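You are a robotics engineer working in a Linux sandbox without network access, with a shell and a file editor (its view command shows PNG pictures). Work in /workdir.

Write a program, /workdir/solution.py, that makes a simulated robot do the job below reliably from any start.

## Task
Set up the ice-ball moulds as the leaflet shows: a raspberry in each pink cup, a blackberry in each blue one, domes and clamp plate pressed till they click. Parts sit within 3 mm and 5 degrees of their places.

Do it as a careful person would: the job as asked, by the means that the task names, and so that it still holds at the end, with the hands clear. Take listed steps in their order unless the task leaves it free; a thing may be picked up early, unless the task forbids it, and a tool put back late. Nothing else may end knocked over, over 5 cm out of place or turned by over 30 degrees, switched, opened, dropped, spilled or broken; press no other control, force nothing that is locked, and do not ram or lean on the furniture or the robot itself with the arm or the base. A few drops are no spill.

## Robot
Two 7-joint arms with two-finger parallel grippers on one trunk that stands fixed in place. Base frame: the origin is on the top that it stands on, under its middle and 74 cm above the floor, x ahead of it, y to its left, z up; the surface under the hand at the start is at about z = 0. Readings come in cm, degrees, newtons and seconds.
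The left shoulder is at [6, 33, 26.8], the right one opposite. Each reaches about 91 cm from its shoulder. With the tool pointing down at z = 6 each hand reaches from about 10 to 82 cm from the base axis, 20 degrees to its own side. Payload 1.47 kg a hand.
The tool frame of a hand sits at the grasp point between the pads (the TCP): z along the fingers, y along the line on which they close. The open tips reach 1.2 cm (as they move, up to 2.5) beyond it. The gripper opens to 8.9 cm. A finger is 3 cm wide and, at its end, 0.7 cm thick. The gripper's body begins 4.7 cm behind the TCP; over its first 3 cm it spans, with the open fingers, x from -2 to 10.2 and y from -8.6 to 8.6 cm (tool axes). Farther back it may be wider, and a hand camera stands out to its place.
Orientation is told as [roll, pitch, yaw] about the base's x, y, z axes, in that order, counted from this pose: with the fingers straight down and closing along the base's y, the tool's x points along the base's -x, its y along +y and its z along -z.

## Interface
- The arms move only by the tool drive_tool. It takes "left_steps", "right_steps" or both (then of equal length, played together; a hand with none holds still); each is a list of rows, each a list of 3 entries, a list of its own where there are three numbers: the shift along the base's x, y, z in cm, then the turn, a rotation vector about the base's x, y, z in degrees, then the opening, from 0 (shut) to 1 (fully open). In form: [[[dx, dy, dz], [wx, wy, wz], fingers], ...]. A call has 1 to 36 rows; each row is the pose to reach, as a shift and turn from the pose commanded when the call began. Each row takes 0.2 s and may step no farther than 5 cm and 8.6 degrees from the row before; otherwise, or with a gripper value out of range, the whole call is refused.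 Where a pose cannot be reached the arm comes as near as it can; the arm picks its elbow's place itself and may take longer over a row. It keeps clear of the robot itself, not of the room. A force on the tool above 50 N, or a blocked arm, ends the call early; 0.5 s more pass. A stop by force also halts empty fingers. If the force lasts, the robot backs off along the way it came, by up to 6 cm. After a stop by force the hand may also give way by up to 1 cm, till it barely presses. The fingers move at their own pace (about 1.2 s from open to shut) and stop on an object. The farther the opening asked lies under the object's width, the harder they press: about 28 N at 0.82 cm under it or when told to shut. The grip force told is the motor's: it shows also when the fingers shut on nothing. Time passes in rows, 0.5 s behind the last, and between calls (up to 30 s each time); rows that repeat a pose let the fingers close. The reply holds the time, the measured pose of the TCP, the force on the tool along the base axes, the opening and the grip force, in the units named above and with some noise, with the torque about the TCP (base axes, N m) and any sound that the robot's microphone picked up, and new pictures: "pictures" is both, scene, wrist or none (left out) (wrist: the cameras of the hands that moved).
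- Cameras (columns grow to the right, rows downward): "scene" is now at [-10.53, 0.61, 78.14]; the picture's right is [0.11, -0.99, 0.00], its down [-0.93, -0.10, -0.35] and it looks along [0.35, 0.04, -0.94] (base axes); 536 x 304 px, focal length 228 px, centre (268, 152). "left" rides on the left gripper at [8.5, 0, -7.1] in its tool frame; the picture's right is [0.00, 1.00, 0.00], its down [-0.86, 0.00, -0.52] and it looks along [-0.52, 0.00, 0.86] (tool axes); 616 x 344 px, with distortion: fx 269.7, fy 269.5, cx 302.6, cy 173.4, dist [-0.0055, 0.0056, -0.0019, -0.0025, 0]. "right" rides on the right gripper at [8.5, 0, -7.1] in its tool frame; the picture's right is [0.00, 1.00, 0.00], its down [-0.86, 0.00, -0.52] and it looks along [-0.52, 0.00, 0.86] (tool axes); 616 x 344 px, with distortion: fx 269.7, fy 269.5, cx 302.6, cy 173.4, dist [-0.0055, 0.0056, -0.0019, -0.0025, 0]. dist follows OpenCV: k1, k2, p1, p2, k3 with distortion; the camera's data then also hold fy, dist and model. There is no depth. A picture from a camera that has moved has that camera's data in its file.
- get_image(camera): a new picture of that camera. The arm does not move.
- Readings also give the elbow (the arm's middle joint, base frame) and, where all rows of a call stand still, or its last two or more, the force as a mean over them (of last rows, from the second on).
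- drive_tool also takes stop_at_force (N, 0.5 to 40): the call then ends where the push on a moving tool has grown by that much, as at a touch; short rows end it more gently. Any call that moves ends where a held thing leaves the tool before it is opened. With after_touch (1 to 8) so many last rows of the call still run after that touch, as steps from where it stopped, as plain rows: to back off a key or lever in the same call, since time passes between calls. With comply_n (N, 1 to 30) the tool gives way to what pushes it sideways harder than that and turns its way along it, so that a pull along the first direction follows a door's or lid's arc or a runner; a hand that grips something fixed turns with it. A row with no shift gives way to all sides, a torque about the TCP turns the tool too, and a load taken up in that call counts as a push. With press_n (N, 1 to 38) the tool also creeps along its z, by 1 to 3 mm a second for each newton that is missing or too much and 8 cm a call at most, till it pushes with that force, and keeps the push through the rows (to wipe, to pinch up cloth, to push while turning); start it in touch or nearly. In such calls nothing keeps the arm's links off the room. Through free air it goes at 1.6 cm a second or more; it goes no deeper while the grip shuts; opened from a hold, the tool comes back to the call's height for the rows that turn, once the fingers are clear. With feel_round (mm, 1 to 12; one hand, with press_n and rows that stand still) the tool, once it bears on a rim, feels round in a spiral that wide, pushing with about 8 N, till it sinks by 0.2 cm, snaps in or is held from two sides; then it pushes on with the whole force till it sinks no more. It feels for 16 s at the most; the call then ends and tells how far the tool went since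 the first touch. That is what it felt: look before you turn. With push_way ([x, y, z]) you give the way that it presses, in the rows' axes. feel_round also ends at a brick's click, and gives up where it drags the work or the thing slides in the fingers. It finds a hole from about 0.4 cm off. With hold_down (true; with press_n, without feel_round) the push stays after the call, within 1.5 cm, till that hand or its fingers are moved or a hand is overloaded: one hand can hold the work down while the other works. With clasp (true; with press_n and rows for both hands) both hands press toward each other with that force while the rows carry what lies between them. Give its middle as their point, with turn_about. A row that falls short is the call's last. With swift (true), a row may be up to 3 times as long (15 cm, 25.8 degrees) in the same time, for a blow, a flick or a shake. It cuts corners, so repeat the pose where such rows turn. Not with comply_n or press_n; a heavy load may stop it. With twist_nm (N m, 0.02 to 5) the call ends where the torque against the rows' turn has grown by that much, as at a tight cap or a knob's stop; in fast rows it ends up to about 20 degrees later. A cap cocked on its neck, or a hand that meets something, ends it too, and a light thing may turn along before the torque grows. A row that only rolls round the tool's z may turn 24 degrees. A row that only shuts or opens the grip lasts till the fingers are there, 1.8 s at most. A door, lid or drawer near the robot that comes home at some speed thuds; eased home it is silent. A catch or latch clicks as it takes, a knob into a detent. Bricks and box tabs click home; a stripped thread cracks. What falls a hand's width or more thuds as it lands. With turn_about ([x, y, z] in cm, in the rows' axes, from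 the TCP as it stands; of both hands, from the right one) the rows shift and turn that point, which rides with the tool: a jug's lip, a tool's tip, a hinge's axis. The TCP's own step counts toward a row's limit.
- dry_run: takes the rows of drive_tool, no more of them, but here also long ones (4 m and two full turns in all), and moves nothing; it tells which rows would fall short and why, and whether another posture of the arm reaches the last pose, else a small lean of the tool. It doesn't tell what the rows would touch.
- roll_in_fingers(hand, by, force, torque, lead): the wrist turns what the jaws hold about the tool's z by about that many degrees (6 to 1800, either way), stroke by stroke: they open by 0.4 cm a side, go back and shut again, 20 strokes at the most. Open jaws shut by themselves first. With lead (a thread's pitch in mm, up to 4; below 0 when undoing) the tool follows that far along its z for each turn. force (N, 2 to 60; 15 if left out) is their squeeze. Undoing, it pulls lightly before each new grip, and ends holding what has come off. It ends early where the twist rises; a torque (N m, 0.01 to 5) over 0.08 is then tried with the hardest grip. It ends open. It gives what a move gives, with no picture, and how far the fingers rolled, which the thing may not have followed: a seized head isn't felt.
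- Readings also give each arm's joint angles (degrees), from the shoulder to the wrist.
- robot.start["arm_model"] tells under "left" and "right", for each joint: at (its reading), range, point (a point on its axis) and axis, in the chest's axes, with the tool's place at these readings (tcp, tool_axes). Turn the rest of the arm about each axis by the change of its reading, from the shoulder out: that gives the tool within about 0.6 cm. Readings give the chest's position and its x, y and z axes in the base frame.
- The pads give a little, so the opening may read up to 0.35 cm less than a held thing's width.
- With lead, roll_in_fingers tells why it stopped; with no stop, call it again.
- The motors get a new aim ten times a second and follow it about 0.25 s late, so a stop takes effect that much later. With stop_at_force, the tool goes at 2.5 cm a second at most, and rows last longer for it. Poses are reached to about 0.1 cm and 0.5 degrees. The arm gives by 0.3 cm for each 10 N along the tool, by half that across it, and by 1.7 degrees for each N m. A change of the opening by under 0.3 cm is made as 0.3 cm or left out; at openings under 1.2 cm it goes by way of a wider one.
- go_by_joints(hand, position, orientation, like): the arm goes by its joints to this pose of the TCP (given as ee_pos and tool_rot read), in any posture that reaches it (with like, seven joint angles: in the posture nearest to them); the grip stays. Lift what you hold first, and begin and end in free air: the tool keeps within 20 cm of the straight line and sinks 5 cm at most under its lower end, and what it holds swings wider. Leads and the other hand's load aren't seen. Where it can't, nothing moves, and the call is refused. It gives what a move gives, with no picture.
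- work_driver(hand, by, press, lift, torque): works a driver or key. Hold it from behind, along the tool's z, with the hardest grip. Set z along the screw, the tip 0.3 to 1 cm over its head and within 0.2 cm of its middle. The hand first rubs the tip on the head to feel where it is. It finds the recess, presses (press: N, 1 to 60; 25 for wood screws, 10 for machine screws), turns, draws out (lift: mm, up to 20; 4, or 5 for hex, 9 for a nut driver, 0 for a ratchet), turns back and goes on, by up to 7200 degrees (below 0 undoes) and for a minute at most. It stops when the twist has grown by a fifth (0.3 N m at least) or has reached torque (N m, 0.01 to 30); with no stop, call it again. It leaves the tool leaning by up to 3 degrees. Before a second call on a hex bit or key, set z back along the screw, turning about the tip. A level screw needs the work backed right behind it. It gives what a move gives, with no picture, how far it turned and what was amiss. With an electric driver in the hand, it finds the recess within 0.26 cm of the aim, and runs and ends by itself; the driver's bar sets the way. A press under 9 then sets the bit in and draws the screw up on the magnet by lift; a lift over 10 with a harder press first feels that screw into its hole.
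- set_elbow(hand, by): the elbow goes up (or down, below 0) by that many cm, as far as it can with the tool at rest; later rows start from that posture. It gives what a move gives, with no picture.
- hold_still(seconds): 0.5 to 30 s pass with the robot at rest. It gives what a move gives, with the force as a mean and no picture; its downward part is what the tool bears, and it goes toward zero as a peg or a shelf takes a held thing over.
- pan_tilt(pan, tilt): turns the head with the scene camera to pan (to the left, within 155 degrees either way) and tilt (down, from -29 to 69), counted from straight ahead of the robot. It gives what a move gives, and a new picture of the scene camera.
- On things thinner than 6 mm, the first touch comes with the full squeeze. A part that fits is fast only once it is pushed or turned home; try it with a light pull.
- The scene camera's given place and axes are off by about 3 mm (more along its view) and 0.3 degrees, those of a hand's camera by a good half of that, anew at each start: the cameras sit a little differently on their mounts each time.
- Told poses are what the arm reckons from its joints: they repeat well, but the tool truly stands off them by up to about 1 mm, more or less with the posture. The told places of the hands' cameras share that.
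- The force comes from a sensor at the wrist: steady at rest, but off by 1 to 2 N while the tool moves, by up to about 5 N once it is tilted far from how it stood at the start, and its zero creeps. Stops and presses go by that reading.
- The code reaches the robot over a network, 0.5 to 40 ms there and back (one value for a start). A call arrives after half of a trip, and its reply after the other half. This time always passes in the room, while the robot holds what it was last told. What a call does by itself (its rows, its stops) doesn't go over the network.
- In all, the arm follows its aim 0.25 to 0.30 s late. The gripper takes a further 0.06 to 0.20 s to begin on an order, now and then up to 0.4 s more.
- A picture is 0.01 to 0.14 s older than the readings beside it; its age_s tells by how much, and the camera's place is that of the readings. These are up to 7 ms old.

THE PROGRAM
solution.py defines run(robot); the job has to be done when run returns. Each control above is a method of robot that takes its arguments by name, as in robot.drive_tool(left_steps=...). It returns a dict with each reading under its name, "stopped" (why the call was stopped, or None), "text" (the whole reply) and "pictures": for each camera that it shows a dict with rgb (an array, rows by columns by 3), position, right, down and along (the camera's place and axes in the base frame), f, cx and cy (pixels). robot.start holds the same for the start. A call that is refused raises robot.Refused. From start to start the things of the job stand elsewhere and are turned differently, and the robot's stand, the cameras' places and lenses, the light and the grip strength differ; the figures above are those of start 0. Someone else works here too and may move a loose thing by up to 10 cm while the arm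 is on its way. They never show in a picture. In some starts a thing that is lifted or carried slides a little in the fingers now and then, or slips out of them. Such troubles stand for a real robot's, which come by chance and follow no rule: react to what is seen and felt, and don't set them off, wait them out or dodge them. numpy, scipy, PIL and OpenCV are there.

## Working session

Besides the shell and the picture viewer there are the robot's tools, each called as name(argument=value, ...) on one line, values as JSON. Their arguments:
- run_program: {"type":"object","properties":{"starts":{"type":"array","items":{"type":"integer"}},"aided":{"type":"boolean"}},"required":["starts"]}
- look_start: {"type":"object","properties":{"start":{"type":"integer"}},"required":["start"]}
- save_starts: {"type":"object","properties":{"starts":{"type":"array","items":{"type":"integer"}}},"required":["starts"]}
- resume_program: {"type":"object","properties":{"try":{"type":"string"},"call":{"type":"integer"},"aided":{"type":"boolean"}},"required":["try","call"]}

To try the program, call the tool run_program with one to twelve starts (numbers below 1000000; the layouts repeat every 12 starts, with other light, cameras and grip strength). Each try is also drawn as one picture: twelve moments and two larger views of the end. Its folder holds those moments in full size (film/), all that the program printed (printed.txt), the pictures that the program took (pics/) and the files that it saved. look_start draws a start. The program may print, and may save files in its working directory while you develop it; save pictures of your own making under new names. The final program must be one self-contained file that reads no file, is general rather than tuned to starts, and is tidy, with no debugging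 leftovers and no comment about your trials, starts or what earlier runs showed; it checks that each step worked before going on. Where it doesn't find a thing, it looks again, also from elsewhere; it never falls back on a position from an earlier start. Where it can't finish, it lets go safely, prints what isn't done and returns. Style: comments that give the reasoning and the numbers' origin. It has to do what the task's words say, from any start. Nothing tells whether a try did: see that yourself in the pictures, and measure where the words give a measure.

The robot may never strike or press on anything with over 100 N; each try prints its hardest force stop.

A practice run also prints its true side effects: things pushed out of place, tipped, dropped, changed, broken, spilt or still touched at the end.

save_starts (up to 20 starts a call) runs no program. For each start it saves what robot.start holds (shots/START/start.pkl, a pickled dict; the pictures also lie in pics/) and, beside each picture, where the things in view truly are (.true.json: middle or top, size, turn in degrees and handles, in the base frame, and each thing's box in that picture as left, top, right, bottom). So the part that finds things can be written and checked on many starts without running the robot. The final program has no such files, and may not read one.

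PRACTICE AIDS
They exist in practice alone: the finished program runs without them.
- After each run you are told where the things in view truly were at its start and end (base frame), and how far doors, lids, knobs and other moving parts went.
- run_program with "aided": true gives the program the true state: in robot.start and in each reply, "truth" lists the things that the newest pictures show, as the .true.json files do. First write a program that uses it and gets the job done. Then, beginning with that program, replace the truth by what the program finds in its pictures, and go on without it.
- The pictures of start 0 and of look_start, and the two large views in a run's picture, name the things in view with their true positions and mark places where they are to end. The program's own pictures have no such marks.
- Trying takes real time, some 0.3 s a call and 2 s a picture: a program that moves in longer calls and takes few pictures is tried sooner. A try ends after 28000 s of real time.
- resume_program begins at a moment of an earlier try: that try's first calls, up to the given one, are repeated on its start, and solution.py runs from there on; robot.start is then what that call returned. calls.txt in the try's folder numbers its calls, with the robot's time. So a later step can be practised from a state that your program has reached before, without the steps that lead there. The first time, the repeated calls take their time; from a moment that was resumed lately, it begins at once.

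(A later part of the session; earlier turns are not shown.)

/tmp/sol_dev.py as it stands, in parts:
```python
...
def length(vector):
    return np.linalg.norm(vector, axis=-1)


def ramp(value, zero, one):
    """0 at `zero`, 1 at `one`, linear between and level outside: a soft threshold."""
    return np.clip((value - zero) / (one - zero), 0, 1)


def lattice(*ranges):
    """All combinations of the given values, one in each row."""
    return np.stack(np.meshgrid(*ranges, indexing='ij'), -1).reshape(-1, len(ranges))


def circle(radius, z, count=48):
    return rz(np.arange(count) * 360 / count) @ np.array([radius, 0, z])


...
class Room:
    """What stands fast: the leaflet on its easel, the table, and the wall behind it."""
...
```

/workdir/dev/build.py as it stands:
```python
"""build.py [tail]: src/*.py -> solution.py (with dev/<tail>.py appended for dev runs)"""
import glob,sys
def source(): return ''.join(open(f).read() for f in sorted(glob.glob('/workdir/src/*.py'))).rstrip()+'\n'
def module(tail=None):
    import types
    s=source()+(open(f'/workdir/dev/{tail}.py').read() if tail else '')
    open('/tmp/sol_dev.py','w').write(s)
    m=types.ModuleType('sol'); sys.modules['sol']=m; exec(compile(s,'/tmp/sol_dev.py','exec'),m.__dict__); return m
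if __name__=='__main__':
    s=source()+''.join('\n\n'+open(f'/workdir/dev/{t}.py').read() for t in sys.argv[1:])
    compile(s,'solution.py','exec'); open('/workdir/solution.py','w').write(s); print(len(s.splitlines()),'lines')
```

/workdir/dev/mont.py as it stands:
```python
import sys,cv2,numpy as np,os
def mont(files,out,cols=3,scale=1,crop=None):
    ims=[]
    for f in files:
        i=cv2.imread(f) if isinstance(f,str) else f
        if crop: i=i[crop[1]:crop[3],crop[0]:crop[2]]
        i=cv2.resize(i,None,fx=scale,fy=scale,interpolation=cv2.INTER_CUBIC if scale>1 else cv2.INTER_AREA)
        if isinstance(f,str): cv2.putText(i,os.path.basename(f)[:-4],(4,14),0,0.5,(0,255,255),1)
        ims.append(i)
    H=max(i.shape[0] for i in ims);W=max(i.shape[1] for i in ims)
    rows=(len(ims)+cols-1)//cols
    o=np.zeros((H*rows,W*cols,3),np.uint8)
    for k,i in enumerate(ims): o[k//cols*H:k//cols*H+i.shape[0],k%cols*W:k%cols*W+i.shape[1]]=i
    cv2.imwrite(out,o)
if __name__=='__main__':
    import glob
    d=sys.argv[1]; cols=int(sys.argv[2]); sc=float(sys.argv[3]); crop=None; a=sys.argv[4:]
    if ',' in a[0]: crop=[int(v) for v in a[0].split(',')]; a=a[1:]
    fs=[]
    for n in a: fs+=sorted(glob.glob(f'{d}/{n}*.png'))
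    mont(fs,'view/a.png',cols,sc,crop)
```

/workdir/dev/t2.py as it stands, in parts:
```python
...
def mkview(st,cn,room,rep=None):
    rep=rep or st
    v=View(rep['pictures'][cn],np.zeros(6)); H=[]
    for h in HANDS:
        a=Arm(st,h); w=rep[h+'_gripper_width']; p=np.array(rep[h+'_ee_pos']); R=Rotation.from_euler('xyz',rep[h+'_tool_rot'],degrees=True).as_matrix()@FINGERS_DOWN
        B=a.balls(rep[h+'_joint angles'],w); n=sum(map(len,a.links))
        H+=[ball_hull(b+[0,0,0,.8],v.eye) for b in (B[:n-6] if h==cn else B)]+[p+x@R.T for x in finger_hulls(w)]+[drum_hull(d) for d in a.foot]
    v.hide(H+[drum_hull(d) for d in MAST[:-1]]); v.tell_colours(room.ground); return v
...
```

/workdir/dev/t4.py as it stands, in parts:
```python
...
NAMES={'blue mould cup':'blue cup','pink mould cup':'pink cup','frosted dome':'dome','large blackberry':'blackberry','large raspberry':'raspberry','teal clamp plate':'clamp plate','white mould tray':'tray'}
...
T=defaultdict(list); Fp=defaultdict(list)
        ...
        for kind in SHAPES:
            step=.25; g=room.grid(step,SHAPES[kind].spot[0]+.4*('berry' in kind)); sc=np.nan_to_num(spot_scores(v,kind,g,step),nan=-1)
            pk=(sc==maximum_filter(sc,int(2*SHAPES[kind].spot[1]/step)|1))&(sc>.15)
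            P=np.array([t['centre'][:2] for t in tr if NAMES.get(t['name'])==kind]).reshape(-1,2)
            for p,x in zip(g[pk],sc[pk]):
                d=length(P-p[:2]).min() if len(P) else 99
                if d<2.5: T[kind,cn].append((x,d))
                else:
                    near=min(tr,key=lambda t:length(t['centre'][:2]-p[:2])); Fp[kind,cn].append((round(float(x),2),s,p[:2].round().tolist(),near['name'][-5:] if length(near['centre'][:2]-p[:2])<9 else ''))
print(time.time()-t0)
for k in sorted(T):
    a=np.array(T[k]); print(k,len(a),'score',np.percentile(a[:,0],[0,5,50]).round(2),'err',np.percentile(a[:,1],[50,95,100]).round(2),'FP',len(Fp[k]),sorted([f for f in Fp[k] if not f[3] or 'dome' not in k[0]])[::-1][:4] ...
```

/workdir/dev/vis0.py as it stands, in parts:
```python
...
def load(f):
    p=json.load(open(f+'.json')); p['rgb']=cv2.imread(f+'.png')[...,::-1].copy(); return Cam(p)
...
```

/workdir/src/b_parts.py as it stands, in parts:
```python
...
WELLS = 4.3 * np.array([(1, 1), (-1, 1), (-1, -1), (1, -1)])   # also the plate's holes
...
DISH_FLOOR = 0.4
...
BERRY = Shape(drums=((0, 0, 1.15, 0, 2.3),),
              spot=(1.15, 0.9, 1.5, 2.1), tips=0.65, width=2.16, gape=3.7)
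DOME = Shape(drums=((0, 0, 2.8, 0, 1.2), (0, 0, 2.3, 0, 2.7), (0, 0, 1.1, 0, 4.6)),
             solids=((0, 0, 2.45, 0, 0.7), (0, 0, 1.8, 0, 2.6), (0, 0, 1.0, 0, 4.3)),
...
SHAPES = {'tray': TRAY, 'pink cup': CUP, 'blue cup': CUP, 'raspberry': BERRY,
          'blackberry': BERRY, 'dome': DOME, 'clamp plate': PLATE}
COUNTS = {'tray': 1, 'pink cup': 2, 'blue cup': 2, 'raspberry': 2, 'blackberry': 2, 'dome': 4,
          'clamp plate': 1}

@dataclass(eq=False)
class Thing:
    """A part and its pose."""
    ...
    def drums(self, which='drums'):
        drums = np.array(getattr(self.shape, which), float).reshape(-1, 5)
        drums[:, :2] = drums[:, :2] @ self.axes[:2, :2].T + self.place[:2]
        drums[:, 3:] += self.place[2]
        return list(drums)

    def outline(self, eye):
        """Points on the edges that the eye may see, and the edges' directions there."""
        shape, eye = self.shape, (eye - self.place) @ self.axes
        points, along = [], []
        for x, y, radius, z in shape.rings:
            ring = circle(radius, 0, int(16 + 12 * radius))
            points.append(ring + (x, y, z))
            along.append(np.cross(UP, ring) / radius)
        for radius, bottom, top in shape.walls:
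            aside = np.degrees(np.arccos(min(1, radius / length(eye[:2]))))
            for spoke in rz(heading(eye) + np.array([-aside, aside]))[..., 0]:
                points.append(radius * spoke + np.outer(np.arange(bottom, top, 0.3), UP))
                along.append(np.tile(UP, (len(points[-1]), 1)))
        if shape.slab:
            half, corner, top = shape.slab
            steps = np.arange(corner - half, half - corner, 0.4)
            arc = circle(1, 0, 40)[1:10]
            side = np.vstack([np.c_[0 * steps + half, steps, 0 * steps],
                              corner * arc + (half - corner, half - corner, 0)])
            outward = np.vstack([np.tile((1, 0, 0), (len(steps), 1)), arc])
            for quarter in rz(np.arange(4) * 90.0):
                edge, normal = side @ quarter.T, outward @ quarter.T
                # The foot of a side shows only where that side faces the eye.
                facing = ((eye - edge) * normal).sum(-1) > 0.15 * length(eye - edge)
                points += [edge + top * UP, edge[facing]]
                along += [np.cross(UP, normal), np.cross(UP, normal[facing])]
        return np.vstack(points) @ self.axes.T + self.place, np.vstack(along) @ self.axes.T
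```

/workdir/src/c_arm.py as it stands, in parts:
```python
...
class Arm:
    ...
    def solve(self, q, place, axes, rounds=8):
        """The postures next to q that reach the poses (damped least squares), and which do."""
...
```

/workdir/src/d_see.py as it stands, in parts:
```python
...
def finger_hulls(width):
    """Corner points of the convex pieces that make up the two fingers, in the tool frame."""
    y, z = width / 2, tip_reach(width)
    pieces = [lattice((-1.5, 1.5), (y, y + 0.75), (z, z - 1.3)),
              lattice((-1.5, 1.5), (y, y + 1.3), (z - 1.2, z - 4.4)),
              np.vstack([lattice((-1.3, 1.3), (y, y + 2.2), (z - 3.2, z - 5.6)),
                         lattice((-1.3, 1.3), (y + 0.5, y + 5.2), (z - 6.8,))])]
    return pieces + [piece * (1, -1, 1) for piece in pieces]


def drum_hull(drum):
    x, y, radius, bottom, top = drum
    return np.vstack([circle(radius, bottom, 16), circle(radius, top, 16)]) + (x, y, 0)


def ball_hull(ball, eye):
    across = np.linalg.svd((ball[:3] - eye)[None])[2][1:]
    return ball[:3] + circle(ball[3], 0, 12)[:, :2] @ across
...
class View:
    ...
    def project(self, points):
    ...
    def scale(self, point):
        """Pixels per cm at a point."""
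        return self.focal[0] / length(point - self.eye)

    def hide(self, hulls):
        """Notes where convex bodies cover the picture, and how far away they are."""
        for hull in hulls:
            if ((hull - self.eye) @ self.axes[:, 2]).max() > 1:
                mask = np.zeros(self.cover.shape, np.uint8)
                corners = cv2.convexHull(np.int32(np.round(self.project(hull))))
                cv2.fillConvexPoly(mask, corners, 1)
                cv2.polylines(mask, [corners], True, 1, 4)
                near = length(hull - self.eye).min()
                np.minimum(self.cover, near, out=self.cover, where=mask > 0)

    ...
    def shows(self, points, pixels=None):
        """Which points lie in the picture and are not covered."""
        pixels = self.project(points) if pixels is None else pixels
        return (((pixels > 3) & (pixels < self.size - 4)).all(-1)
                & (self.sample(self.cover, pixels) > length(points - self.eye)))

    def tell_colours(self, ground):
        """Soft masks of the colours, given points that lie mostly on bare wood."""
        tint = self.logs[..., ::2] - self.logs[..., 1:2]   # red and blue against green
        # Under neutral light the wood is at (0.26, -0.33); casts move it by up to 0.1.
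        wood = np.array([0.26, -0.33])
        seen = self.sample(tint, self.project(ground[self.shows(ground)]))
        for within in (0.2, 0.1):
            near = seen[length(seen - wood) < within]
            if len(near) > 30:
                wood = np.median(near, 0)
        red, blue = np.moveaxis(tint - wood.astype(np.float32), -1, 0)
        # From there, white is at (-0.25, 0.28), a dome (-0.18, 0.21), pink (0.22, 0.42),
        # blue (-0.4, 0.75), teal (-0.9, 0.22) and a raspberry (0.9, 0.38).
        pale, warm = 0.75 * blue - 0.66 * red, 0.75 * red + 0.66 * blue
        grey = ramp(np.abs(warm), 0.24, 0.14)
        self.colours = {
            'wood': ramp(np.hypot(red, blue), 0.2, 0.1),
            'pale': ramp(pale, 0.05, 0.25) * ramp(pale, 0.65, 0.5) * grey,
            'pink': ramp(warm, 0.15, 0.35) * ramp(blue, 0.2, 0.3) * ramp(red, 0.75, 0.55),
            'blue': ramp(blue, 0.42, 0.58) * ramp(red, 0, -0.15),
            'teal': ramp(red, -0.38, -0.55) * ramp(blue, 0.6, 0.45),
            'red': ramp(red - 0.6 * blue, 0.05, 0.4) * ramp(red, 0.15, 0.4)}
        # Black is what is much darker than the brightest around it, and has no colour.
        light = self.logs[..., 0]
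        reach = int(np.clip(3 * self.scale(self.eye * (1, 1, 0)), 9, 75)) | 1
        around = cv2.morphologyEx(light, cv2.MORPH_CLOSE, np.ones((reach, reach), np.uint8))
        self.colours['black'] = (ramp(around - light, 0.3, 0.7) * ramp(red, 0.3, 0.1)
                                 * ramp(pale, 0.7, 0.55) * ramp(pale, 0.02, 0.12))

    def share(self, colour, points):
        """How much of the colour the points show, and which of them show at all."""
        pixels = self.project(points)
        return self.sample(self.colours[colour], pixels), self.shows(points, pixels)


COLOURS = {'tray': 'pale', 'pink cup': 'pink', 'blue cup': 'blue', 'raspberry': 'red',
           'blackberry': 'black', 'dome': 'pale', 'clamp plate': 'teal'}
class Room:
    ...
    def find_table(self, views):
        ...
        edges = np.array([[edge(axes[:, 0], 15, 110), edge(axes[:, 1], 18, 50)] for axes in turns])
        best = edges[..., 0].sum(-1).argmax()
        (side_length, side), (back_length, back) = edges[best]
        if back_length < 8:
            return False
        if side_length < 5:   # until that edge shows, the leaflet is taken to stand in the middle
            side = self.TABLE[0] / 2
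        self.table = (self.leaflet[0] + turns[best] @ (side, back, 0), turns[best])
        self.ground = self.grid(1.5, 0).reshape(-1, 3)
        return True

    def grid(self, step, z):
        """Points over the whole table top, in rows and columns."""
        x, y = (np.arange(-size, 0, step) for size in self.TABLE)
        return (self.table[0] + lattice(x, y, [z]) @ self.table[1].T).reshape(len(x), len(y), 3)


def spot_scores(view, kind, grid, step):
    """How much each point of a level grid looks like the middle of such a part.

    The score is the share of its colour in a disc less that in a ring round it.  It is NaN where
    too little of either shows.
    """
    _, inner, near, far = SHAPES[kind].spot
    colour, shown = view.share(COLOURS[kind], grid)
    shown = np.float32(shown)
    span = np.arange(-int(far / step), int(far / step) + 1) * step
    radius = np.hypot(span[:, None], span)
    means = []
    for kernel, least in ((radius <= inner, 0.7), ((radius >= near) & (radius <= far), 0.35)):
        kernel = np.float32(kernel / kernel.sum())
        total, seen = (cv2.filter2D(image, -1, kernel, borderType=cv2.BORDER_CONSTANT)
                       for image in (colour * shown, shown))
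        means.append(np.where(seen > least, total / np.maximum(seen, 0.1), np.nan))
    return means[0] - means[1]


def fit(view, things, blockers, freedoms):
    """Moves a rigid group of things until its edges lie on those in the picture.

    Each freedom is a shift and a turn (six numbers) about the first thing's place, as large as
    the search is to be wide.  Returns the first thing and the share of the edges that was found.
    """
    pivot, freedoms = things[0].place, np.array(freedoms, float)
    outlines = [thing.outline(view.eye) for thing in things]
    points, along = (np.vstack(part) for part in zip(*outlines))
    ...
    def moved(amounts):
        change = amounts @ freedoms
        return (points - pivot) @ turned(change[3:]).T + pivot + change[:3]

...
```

```bash
cd /workdir && python3 - <<'E'
s=open('src/b_parts.py').read()
s=s.replace('''    def outline(self, eye):''','''    def hulls(self):
        """Corner points of the convex pieces that make up the part."""
        shape = self.shape
        if shape is BERRY:
            pieces = [np.vstack([circle(1.12 * np.cos(a), 1.15 + 1.15 * np.sin(a), 12)
                                 for a in np.radians([-90, -55, -20, 20, 55, 90])])]
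        else:
            pieces = [drum_hull(drum) for drum in shape.drums[4 * bool(shape.slab):]]
        if shape.slab:
            half, corner, top = shape.slab
            pieces.append(np.vstack([drum_hull((x, y, corner, 0, top))
                                     for x, y in np.sign(WELLS) * (half - corner)]))
        return [piece @ self.axes.T + self.place for piece in pieces]

    def outline(self, eye):''')
s=s.replace('''@dataclass(eq=False)
class Thing:''','''def drum_hull(drum):
    x, y, radius, bottom, top = drum
    return np.vstack([circle(radius, bottom, 16), circle(radius, top, 16)]) + (x, y, 0)


@dataclass(eq=False)
class Thing:''')
s=s.replace("drums=((0, 0, 2.8, 0, 1.2), (0, 0, 2.3, 0, 2.7), (0, 0, 1.1, 0, 4.6))","drums=((0, 0, 2.8, 0.3, 0.95), (0, 0, 2.4, 0, 1.7), (0, 0, 1.9, 0, 2.7),\n                    (0, 0, 1.1, 0, 4.6))")
open('src/b_parts.py','w').write(s)
s=open('src/d_see.py').read()
s=s.replace('''def drum_hull(drum):
    x, y, radius, bottom, top = drum
    return np.vstack([circle(radius, bottom, 16), circle(radius, top, 16)]) + (x, y, 0)


''','')
s=s.replace('''    def hide(self, hulls):
        """Notes where convex bodies cover the picture, and how far away they are."""''','''    def hide(self, hulls, wholly=False):
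        """Notes where convex bodies cover what lies behind them, or wholly, the picture."""''')
s=s.replace("near = length(hull - self.eye).min()","near = 0 if wholly else length(hull - self.eye).min()")
s=s.replace("        # Black is what","        self.colours['other'] = 1 - self.colours['wood']\n        # Black is what")
s=s.replace("'tray': 'pale'","'tray': 'other'")
a=s.index("def spot_scores("); b=s.index("def fit(view")
s=s[:a]+'''def spots(view, room, kind):
    """Places on the table where a disc of the part's size shows its colour and a ring does not."""
    height, inner, near, far = SHAPES[kind].spot
    step = 0.25 if inner < 2 else 0.5
    grid = room.grid(step, height, far)
    colour, shown = view.share(COLOURS[kind], grid)
    # Seen flatter than 25 degrees, parts smear too much to be told.
    shown = np.float32(shown & (length(grid - view.eye) < 2.4 * (view.eye[2] - height)))
    span = np.arange(-int(far / step), int(far / step) + 1) * step
    radius = np.hypot(span[:, None], span)
    means = []
    for kernel, least in ((radius <= inner, 0.5), ((radius >= near) & (radius <= far), 0.25)):
        kernel = np.float32(kernel / kernel.sum())
        total, seen = (cv2.filter2D(image, -1, kernel, borderType=cv2.BORDER_CONSTANT)
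                       for image in (colour * shown, shown))
        means.append(np.where(seen > least, total / np.maximum(seen, 0.1), np.nan))
    scores = cv2.GaussianBlur(np.nan_to_num(means[0] * (1 - means[1]) ** 2), (0, 0), 1.5)
    peaks = (scores == maximum_filter(scores, int(2 * inner / step) | 1)) & (scores > 0.2)
    places = grid[peaks][np.argsort(-scores[peaks])] * (1, 1, 0)
    return [place for place in places if room.on_table(place)][:3 + 2 * COUNTS[kind]]


def match(view, thing, rounds=3):
    """Centres a part's silhouette on its colour.

    Returns the part with its score: how well the colour fills the silhouette and keeps out of a
    band round it.  Returns None where too little of it shows.
    """
    for step in range(rounds + 1):
        hulls = thing.hulls()
        middle = np.vstack(hulls).mean(0)
        centre, pixels = view.project(middle), [view.project(hull) for hull in hulls]
        blur, band = 0.8, 2 + 0.12 * thing.shape.spot[1] * view.scale(middle)
        # All is done in a window of 80 pixels round the part, whatever its size in the picture.
        zoom = 38 / (np.abs(np.vstack(pixels) - centre).max() + blur + band)
        window = np.c_[zoom * np.eye(2), 40 - zoom * centre]
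        colour, cover = (cv2.warpAffine(image, window, (80, 80), flags=how) for image, how in
                         ((view.colours[COLOURS[thing.kind]], cv2.INTER_LINEAR),
                          (view.cover, cv2.INTER_NEAREST)))
        shown = cover > length(middle - view.eye)
        inside = np.zeros((80, 80), np.uint8)
        for corners in pixels:
            corners = np.int32(np.round(16 * (40 + zoom * (corners - centre))))
            cv2.fillConvexPoly(inside, cv2.convexHull(corners), 1, shift=4)
        away = cv2.distanceTransform(1 - inside, cv2.DIST_L2, 3) / zoom
        inside, around = inside > 0, (away > blur) & (away < blur + band)
        if shown[inside].mean() < 0.55 or shown[around].mean() < 0.3:
            return None
        weights = colour * shown * (away < blur + band)
        if step == rounds or weights.sum() < 20:
            break
        cells = lattice(range(80), range(80))[:, ::-1]
        shift = weights.ravel() @ cells / weights.sum() - cells[(inside & shown).ravel()].mean(0)
        slopes = view.project(middle + 0.1 * np.eye(3)[:2]) - centre
        thing = thing.moved(thing.place + np.r_[0.1 * np.linalg.solve(slopes.T, shift / zoom), 0])
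    score = colour[inside & shown].mean() * (1 - colour[around & shown].mean()) ** 2
    # About a pixel and a half of error, more if seen flat or in part.
    flat = length(middle - view.eye) / (view.eye[2] - middle[2])
    doubt = 1.5 * flat / view.scale(middle) + 0.6 * thing.shape.spot[1] * (~shown[inside]).mean()
    return Thing(thing.kind, thing.place, thing.axes, score, doubt)


def find(view, room, kind):
    """The parts of one kind that stand on the table in this picture, the clearest first."""
    found = []
    for place in spots(view, room, kind):
        place[2] = DISH_FLOOR * (SHAPES[kind] is BERRY)
        yaws = np.arange(0, 90, 11.25) if SHAPES[kind].slab else [0.0]
        tries = [match(view, Thing(kind, place, rz(yaw))) for yaw in yaws]
        best = max(filter(None, tries), key=lambda thing: thing.score, default=None)
        if best and best.score > 0.4:
            found.append(best)
            view.hide(best.hulls(), wholly=True)
    return sorted(found, key=lambda thing: -thing.score)


'''+s[b:]
s=s.replace('''    def grid(self, step, z):
        """Points over the whole table top, in rows and columns."""
        x, y = (np.arange(-size, 0, step) for size in self.TABLE)
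        return (self.table[0] + lattice(x, y, [z]) @ self.table[1].T).reshape(len(x), len(y), 3)
''','''    def grid(self, step, z=0, beyond=0):
        """Points over the whole table top, in rows and columns."""
        x, y = (np.arange(-size - beyond, beyond, step) for size in self.TABLE)
        points = self.table[0] + lattice(x, y, [z]) @ self.table[1].T
        return np.float32(points).reshape(len(x), len(y), 3)

    def on_table(self, points):
        local = ((points - self.table[0]) @ self.table[1])[..., :2]
        return ((local < -1) & (local > 1 - self.TABLE)).all(-1)
''').replace("self.grid(1.5, 0).reshape","self.grid(1.5).reshape")
open('src/d_see.py','w').write(s)
s=open('dev/t4.py').read()
a=s.index("            step=.25"); b=s.index("print(time.time()-t0)")
s=s[:a]+'''            P=np.array([t['centre'][:2] for t in tr if NAMES.get(t['name'])==kind]).reshape(-1,2)
            for th in find(v,room,kind):
                p,x=th.place,th.score
                d=length(P-p[:2]).min() if len(P) else 99
                if d<2.5: T[kind,cn].append((x,d,d/th.doubt))
                else:
                    near=min(tr,key=lambda t:length(t['centre'][:2]-p[:2])); Fp[kind,cn].append((round(float(x),2),s,p[:2].round().tolist(),near['name'][-5:] if length(near['centre'][:2]-p[:2])<9 else ''))
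'''+s[b:].replace("[f for f in Fp[k] if not f[3] or 'dome' not in k[0]]","Fp[k]").replace("'FP'","'/doubt',a[:,2].max().round(1),'FP'")
open('dev/t4.py','w').write(s)
E
python3 dev/t4.py
```

```text
0.2015092372894287
('blackberry', 'H') 38 score [0.55 0.66 0.88] err [0.28 0.92 1.39] /doubt 2.5 FP 2 [(0.56, 6, [35.0, 14.0], ' tray'), (0.47, 28, [34.0, 34.0], 'd cup')]
('blackberry', 's') 31 score [0.63 0.64 0.79] err [0.6  1.23 1.27] /doubt 1.4 FP 15 [(0.87, 1, [12.0, 13.0], 'berry'), (0.83, 15, [12.0, 19.0], 'berry'), (0.82, 31, [30.0, 19.0], ' dish'), (0.73, 17, [30.0, -16.0], ' tray')]
('blue cup', 'H') 38 score [0.62 0.72 0.79] err [0.57 1.14 1.97] /doubt 3.5 FP 1 [(0.69, 12, [38.0, 30.0], 'd cup')]
('blue cup', 's') 43 score [0.53 0.71 0.79] err [0.94 1.77 2.15] /doubt 2.3 FP 0 []
('clamp plate', 'H') 2 score [0.83 0.83 0.84] err [0.69 0.71 0.71] /doubt 1.3 FP 0 []
('dome', 'H') 70 score [0.4  0.52 0.8 ] err [0.23 0.55 0.74] /doubt 2.4 FP 1 [(0.46, 17, [106.0, -30.0], '')]
('dome', 's') 90 score [0.41 0.5  0.78] err [0.55 1.08 1.28] /doubt 1.8 FP 1 [(0.41, 13, [50.0, -57.0], '')]
('pink cup', 'H') 21 score [0.69 0.7  0.79] err [0.54 1.33 1.6 ] /doubt 3.5 FP 3 [(0.47, 31, [49.0, 9.0], 'd cup'), (0.42, 12, [12.0, 44.0], 'd cup'), (0.4, 16, [12.0, 46.0], 'd cup')]
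('pink cup', 's') 48 score [0.47 0.72 0.81] err [0.9  1.8  2.07] /doubt 2.3 FP 4 [(0.43, 22, [43.0, 17.0], 'd cup'), (0.42, 11, [42.0, 51.0], 'd cup'), (0.41, 16, [35.0, 31.0], 'd cup'), (0.4, 31, [51.0, 9.0], 'd cup')]
('raspberry', 'H') 29 score [0.67 0.68 0.78] err [0.26 0.51 0.97] /doubt 1.3 FP 0 []
('raspberry', 's') 14 score [0.41 0.43 0.51] err [0.62 1.27 1.29] /doubt 1.5 FP 1 [(0.55, 31, [25.0, 19.0], ' dish')]
('tray', 'H') 13 score [0.41 0.43 0.69] err [0.41 1.07 1.17] /doubt 2.8 FP 22 [(0.63, 28, [35.0, -26.0], 'plate'), (0.55, 11, [58.0, 48.0], 'berry'), (0.52, 22, [25.0, -57.0], 'plate'), (0.5, 21, [65.0, -35.0], 'plate')]
('tray', 's') 26 score [0.47 0.51 0.74] err [0.7  1.16 1.28] /doubt 2.0 FP 33 [(0.72, 5, [53.0, -58.0], 'plate'), (0.71, 14, [34.0, -41.0], 'plate'), (0.68, 29, [51.0, -56.0], 'plate'), (0.65, 23, [-0.0, -14.0], 'plate')]
```

```bash
cd /workdir && cat > dev/t5.py <<'E'
exec(open('dev/t2.py').read().split("if __name__")[0])
def classes(v):
    c=v.colours; col={'pale':(200,200,200),'pink':(255,0,255),'blue':(255,60,0),'teal':(0,200,0),'red':(0,0,255),'black':(0,255,255)}
    return np.uint8(np.clip(sum(c[k][...,None]*np.array(x) for k,x in col.items()),0,255)*np.where(v.cover<999,.4,1)[...,None])
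if __name__=='__main__':
  ims=[]
  for s,cn in ((12,'left'),(31,'left'),(16,'scene'),(31,'scene')):
    st=pickle.load(open(f'shots/{s}/start.pkl','rb')); room=Room(); v=mkview(st,cn,room)
    ims+=[np.uint8(v.rgb[...,::-1]),classes(v)]
  mont(ims,'view/a.png',2,1.4)
E
python3 dev/t5.py
```

```text
(no output)
```

View /workdir/view/a.png

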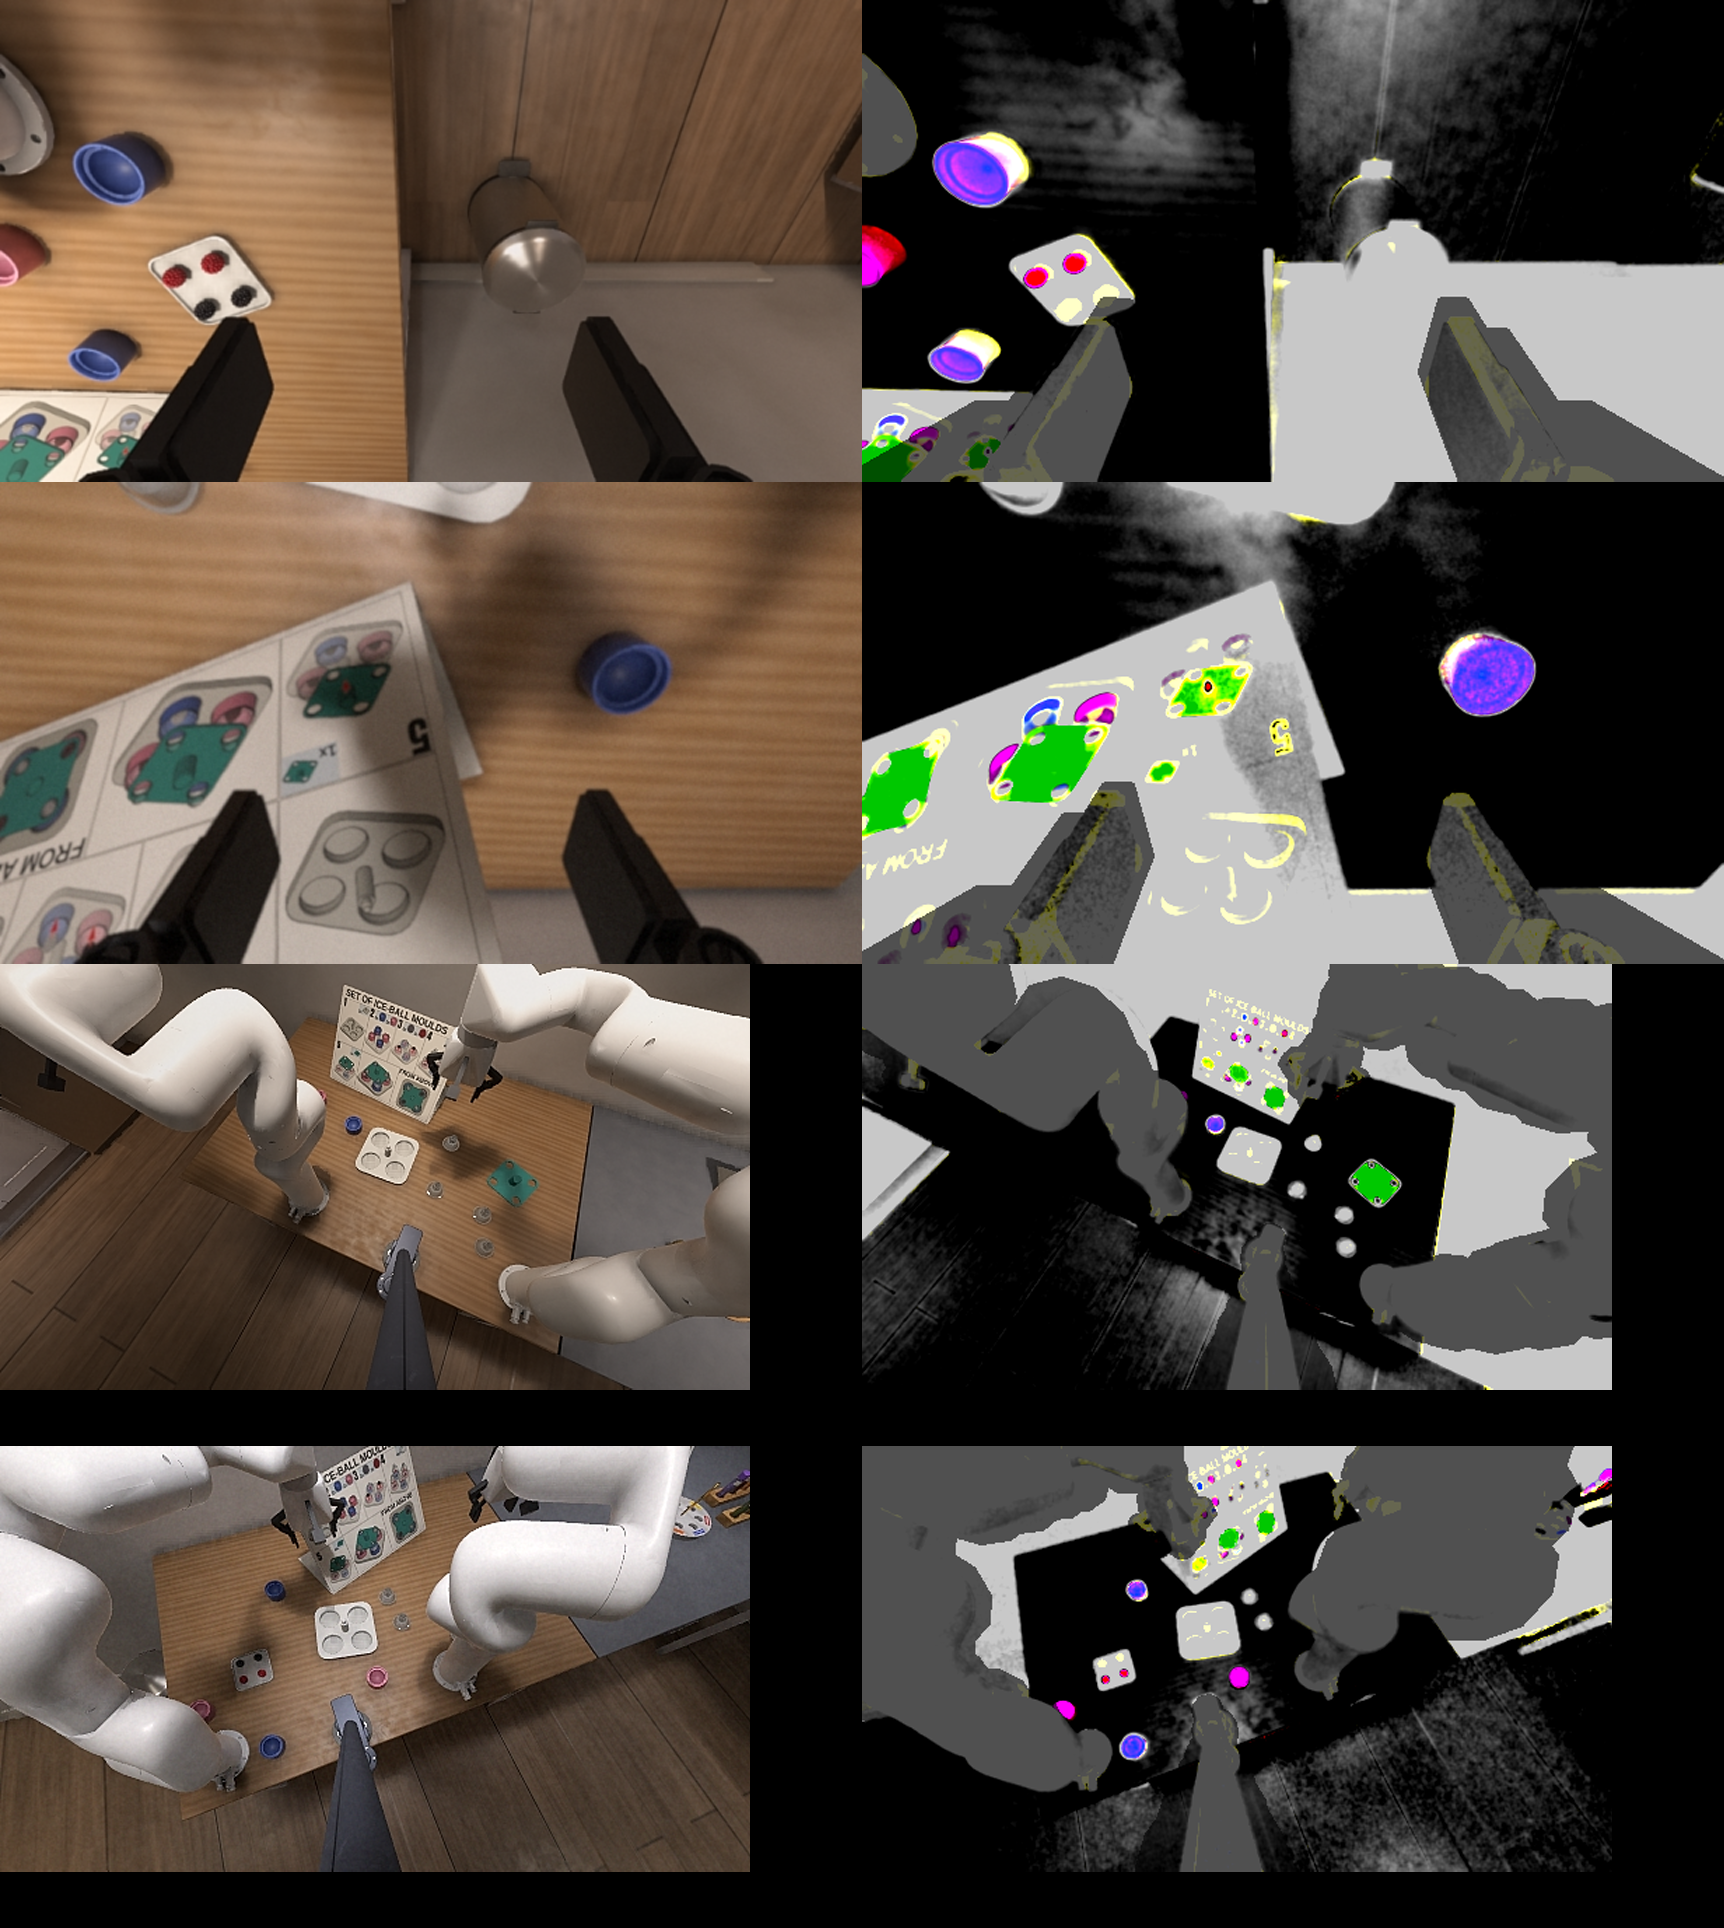

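```bash
cd /workdir && python3 - <<'E'
s=open('src/d_see.py').read()
s=s.replace("""            'pink': ramp(warm, 0.15, 0.35) * ramp(blue, 0.2, 0.3) * ramp(red, 0.75, 0.55),
            'blue': ramp(blue, 0.42, 0.58) * ramp(red, 0, -0.15),
""","""            'pink': ramp(warm, 0.14, 0.3) * ramp(red, -0.02, 0.1) * ramp(red, 0.95, 0.75),
            'blue': ramp(blue + warm, 0.38, 0.62) * ramp(red, 0.06, -0.04),
""")
s=s.replace("        self.colours['other'] = 1 - self.colours['wood']\n","        self.colours['tray'] = np.maximum.reduce([self.colours[c] for c in ('pale', 'pink', 'blue')])\n").replace("'tray': 'other'","'tray': 'tray'")
s=s.replace("""              np.vstack([lattice((-1.3, 1.3), (y, y + 2.2), (z - 3.2, z - 5.6)),
                         lattice((-1.3, 1.3), (y + 0.5, y + 5.2), (z - 6.8,))])]""","""              np.vstack([lattice((-1.2, 1.2), (y, y + 1.7), (z - 3.6,)),
                         lattice((-1.2, 1.2), (y + 0.3, y + 4.2), (z - 6.8,))])]""")
open('src/d_see.py','w').write(s)
E
python3 dev/t4.py
cat > dev/t6.py <<'E'
exec(open('dev/t5.py').read().split("if __name__=='__main__':\n  ims")[0])
st=pickle.load(open('shots/2/start.pkl','rb')); room=Room(); ims=[]
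log=pickle.load(open('runs/006_start2/log.pkl','rb'))
R=[r for t,r in log if r['pictures'] and 'time_s' in r]
for i in (0,1,6,7,15,19,30,33,45):
    r=R[i]; cn=list(r['pictures'])[0]; v=mkview(st,cn,room,r)
    im=np.uint8(v.rgb[...,::-1]).copy(); cv2.drawContours(im,cv2.findContours(np.uint8(v.cover<99),1,1)[0],-1,(0,255,0)); ims.append(im[100:])
mont(ims,'view/a.png',3,1)
E
python3 dev/t6.py
```

```text
0.2364192008972168
('blackberry', 'H') 36 score [0.55 0.66 0.89] err [0.28 0.8  1.39] /doubt 2.5 FP 2 [(0.56, 6, [35.0, 14.0], ' tray'), (0.4, 28, [34.0, 34.0], 'd cup')]
('blackberry', 's') 27 score [0.63 0.64 0.79] err [0.63 1.24 1.27] /doubt 1.4 FP 9 [(0.82, 31, [30.0, 19.0], ' dish'), (0.73, 17, [30.0, -16.0], ' tray'), (0.6, 0, [20.0, 9.0], ' tray'), (0.58, 23, [41.0, 48.0], 'd cup')]
('blue cup', 'H') 42 score [0.81 0.83 0.88] err [0.4  0.85 1.81] /doubt 3.0 FP 0 []
('blue cup', 's') 48 score [0.68 0.85 0.89] err [0.89 1.77 2.  ] /doubt 2.2 FP 0 []
('clamp plate', 'H') 18 score [0.76 0.8  0.82] err [0.35 0.67 0.71] /doubt 1.3 FP 0 []
('clamp plate', 's') 24 score [0.69 0.7  0.75] err [0.77 1.4  1.58] /doubt 2.1 FP 0 []
('dome', 'H') 70 score [0.4  0.52 0.8 ] err [0.23 0.55 0.74] /doubt 2.4 FP 1 [(0.46, 17, [106.0, -30.0], '')]
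('dome', 's') 90 score [0.41 0.49 0.78] err [0.55 1.08 1.28] /doubt 1.8 FP 1 [(0.41, 13, [50.0, -57.0], '')]
('pink cup', 'H') 21 score [0.88 0.88 0.89] err [0.24 0.51 0.54] /doubt 1.4 FP 0 []
('pink cup', 's') 49 score [0.8  0.82 0.87] err [0.77 1.61 1.83] /doubt 2.2 FP 0 []
('raspberry', 'H') 27 score [0.67 0.68 0.78] err [0.25 0.42 0.96] /doubt 1.3 FP 0 []
('raspberry', 's') 9 score [0.41 0.42 0.51] err [0.69 1.28 1.29] /doubt 1.5 FP 1 [(0.55, 31, [25.0, 19.0], ' dish')]
('tray', 'H') 12 score [0.44 0.45 0.61] err [0.27 0.96 0.99] /doubt 2.6 FP 7 [(0.51, 11, [58.0, 48.0], 'berry'), (0.49, 30, [51.0, 54.0], ' dish'), (0.49, 16, [33.0, 22.0], ' tray'), (0.46, 4, [32.0, 19.0], ' tray')]
('tray', 's') 26 score [0.42 0.45 0.62] err [0.53 1.06 1.24] /doubt 2.0 FP 13 [(0.54, 21, [-4.0, 10.0], 'berry'), (0.43, 11, [38.0, 56.0], 'd cup'), (0.43, 5, [10.0, 12.0], 'berry'), (0.42, 25, [9.0, 14.0], '')]
```

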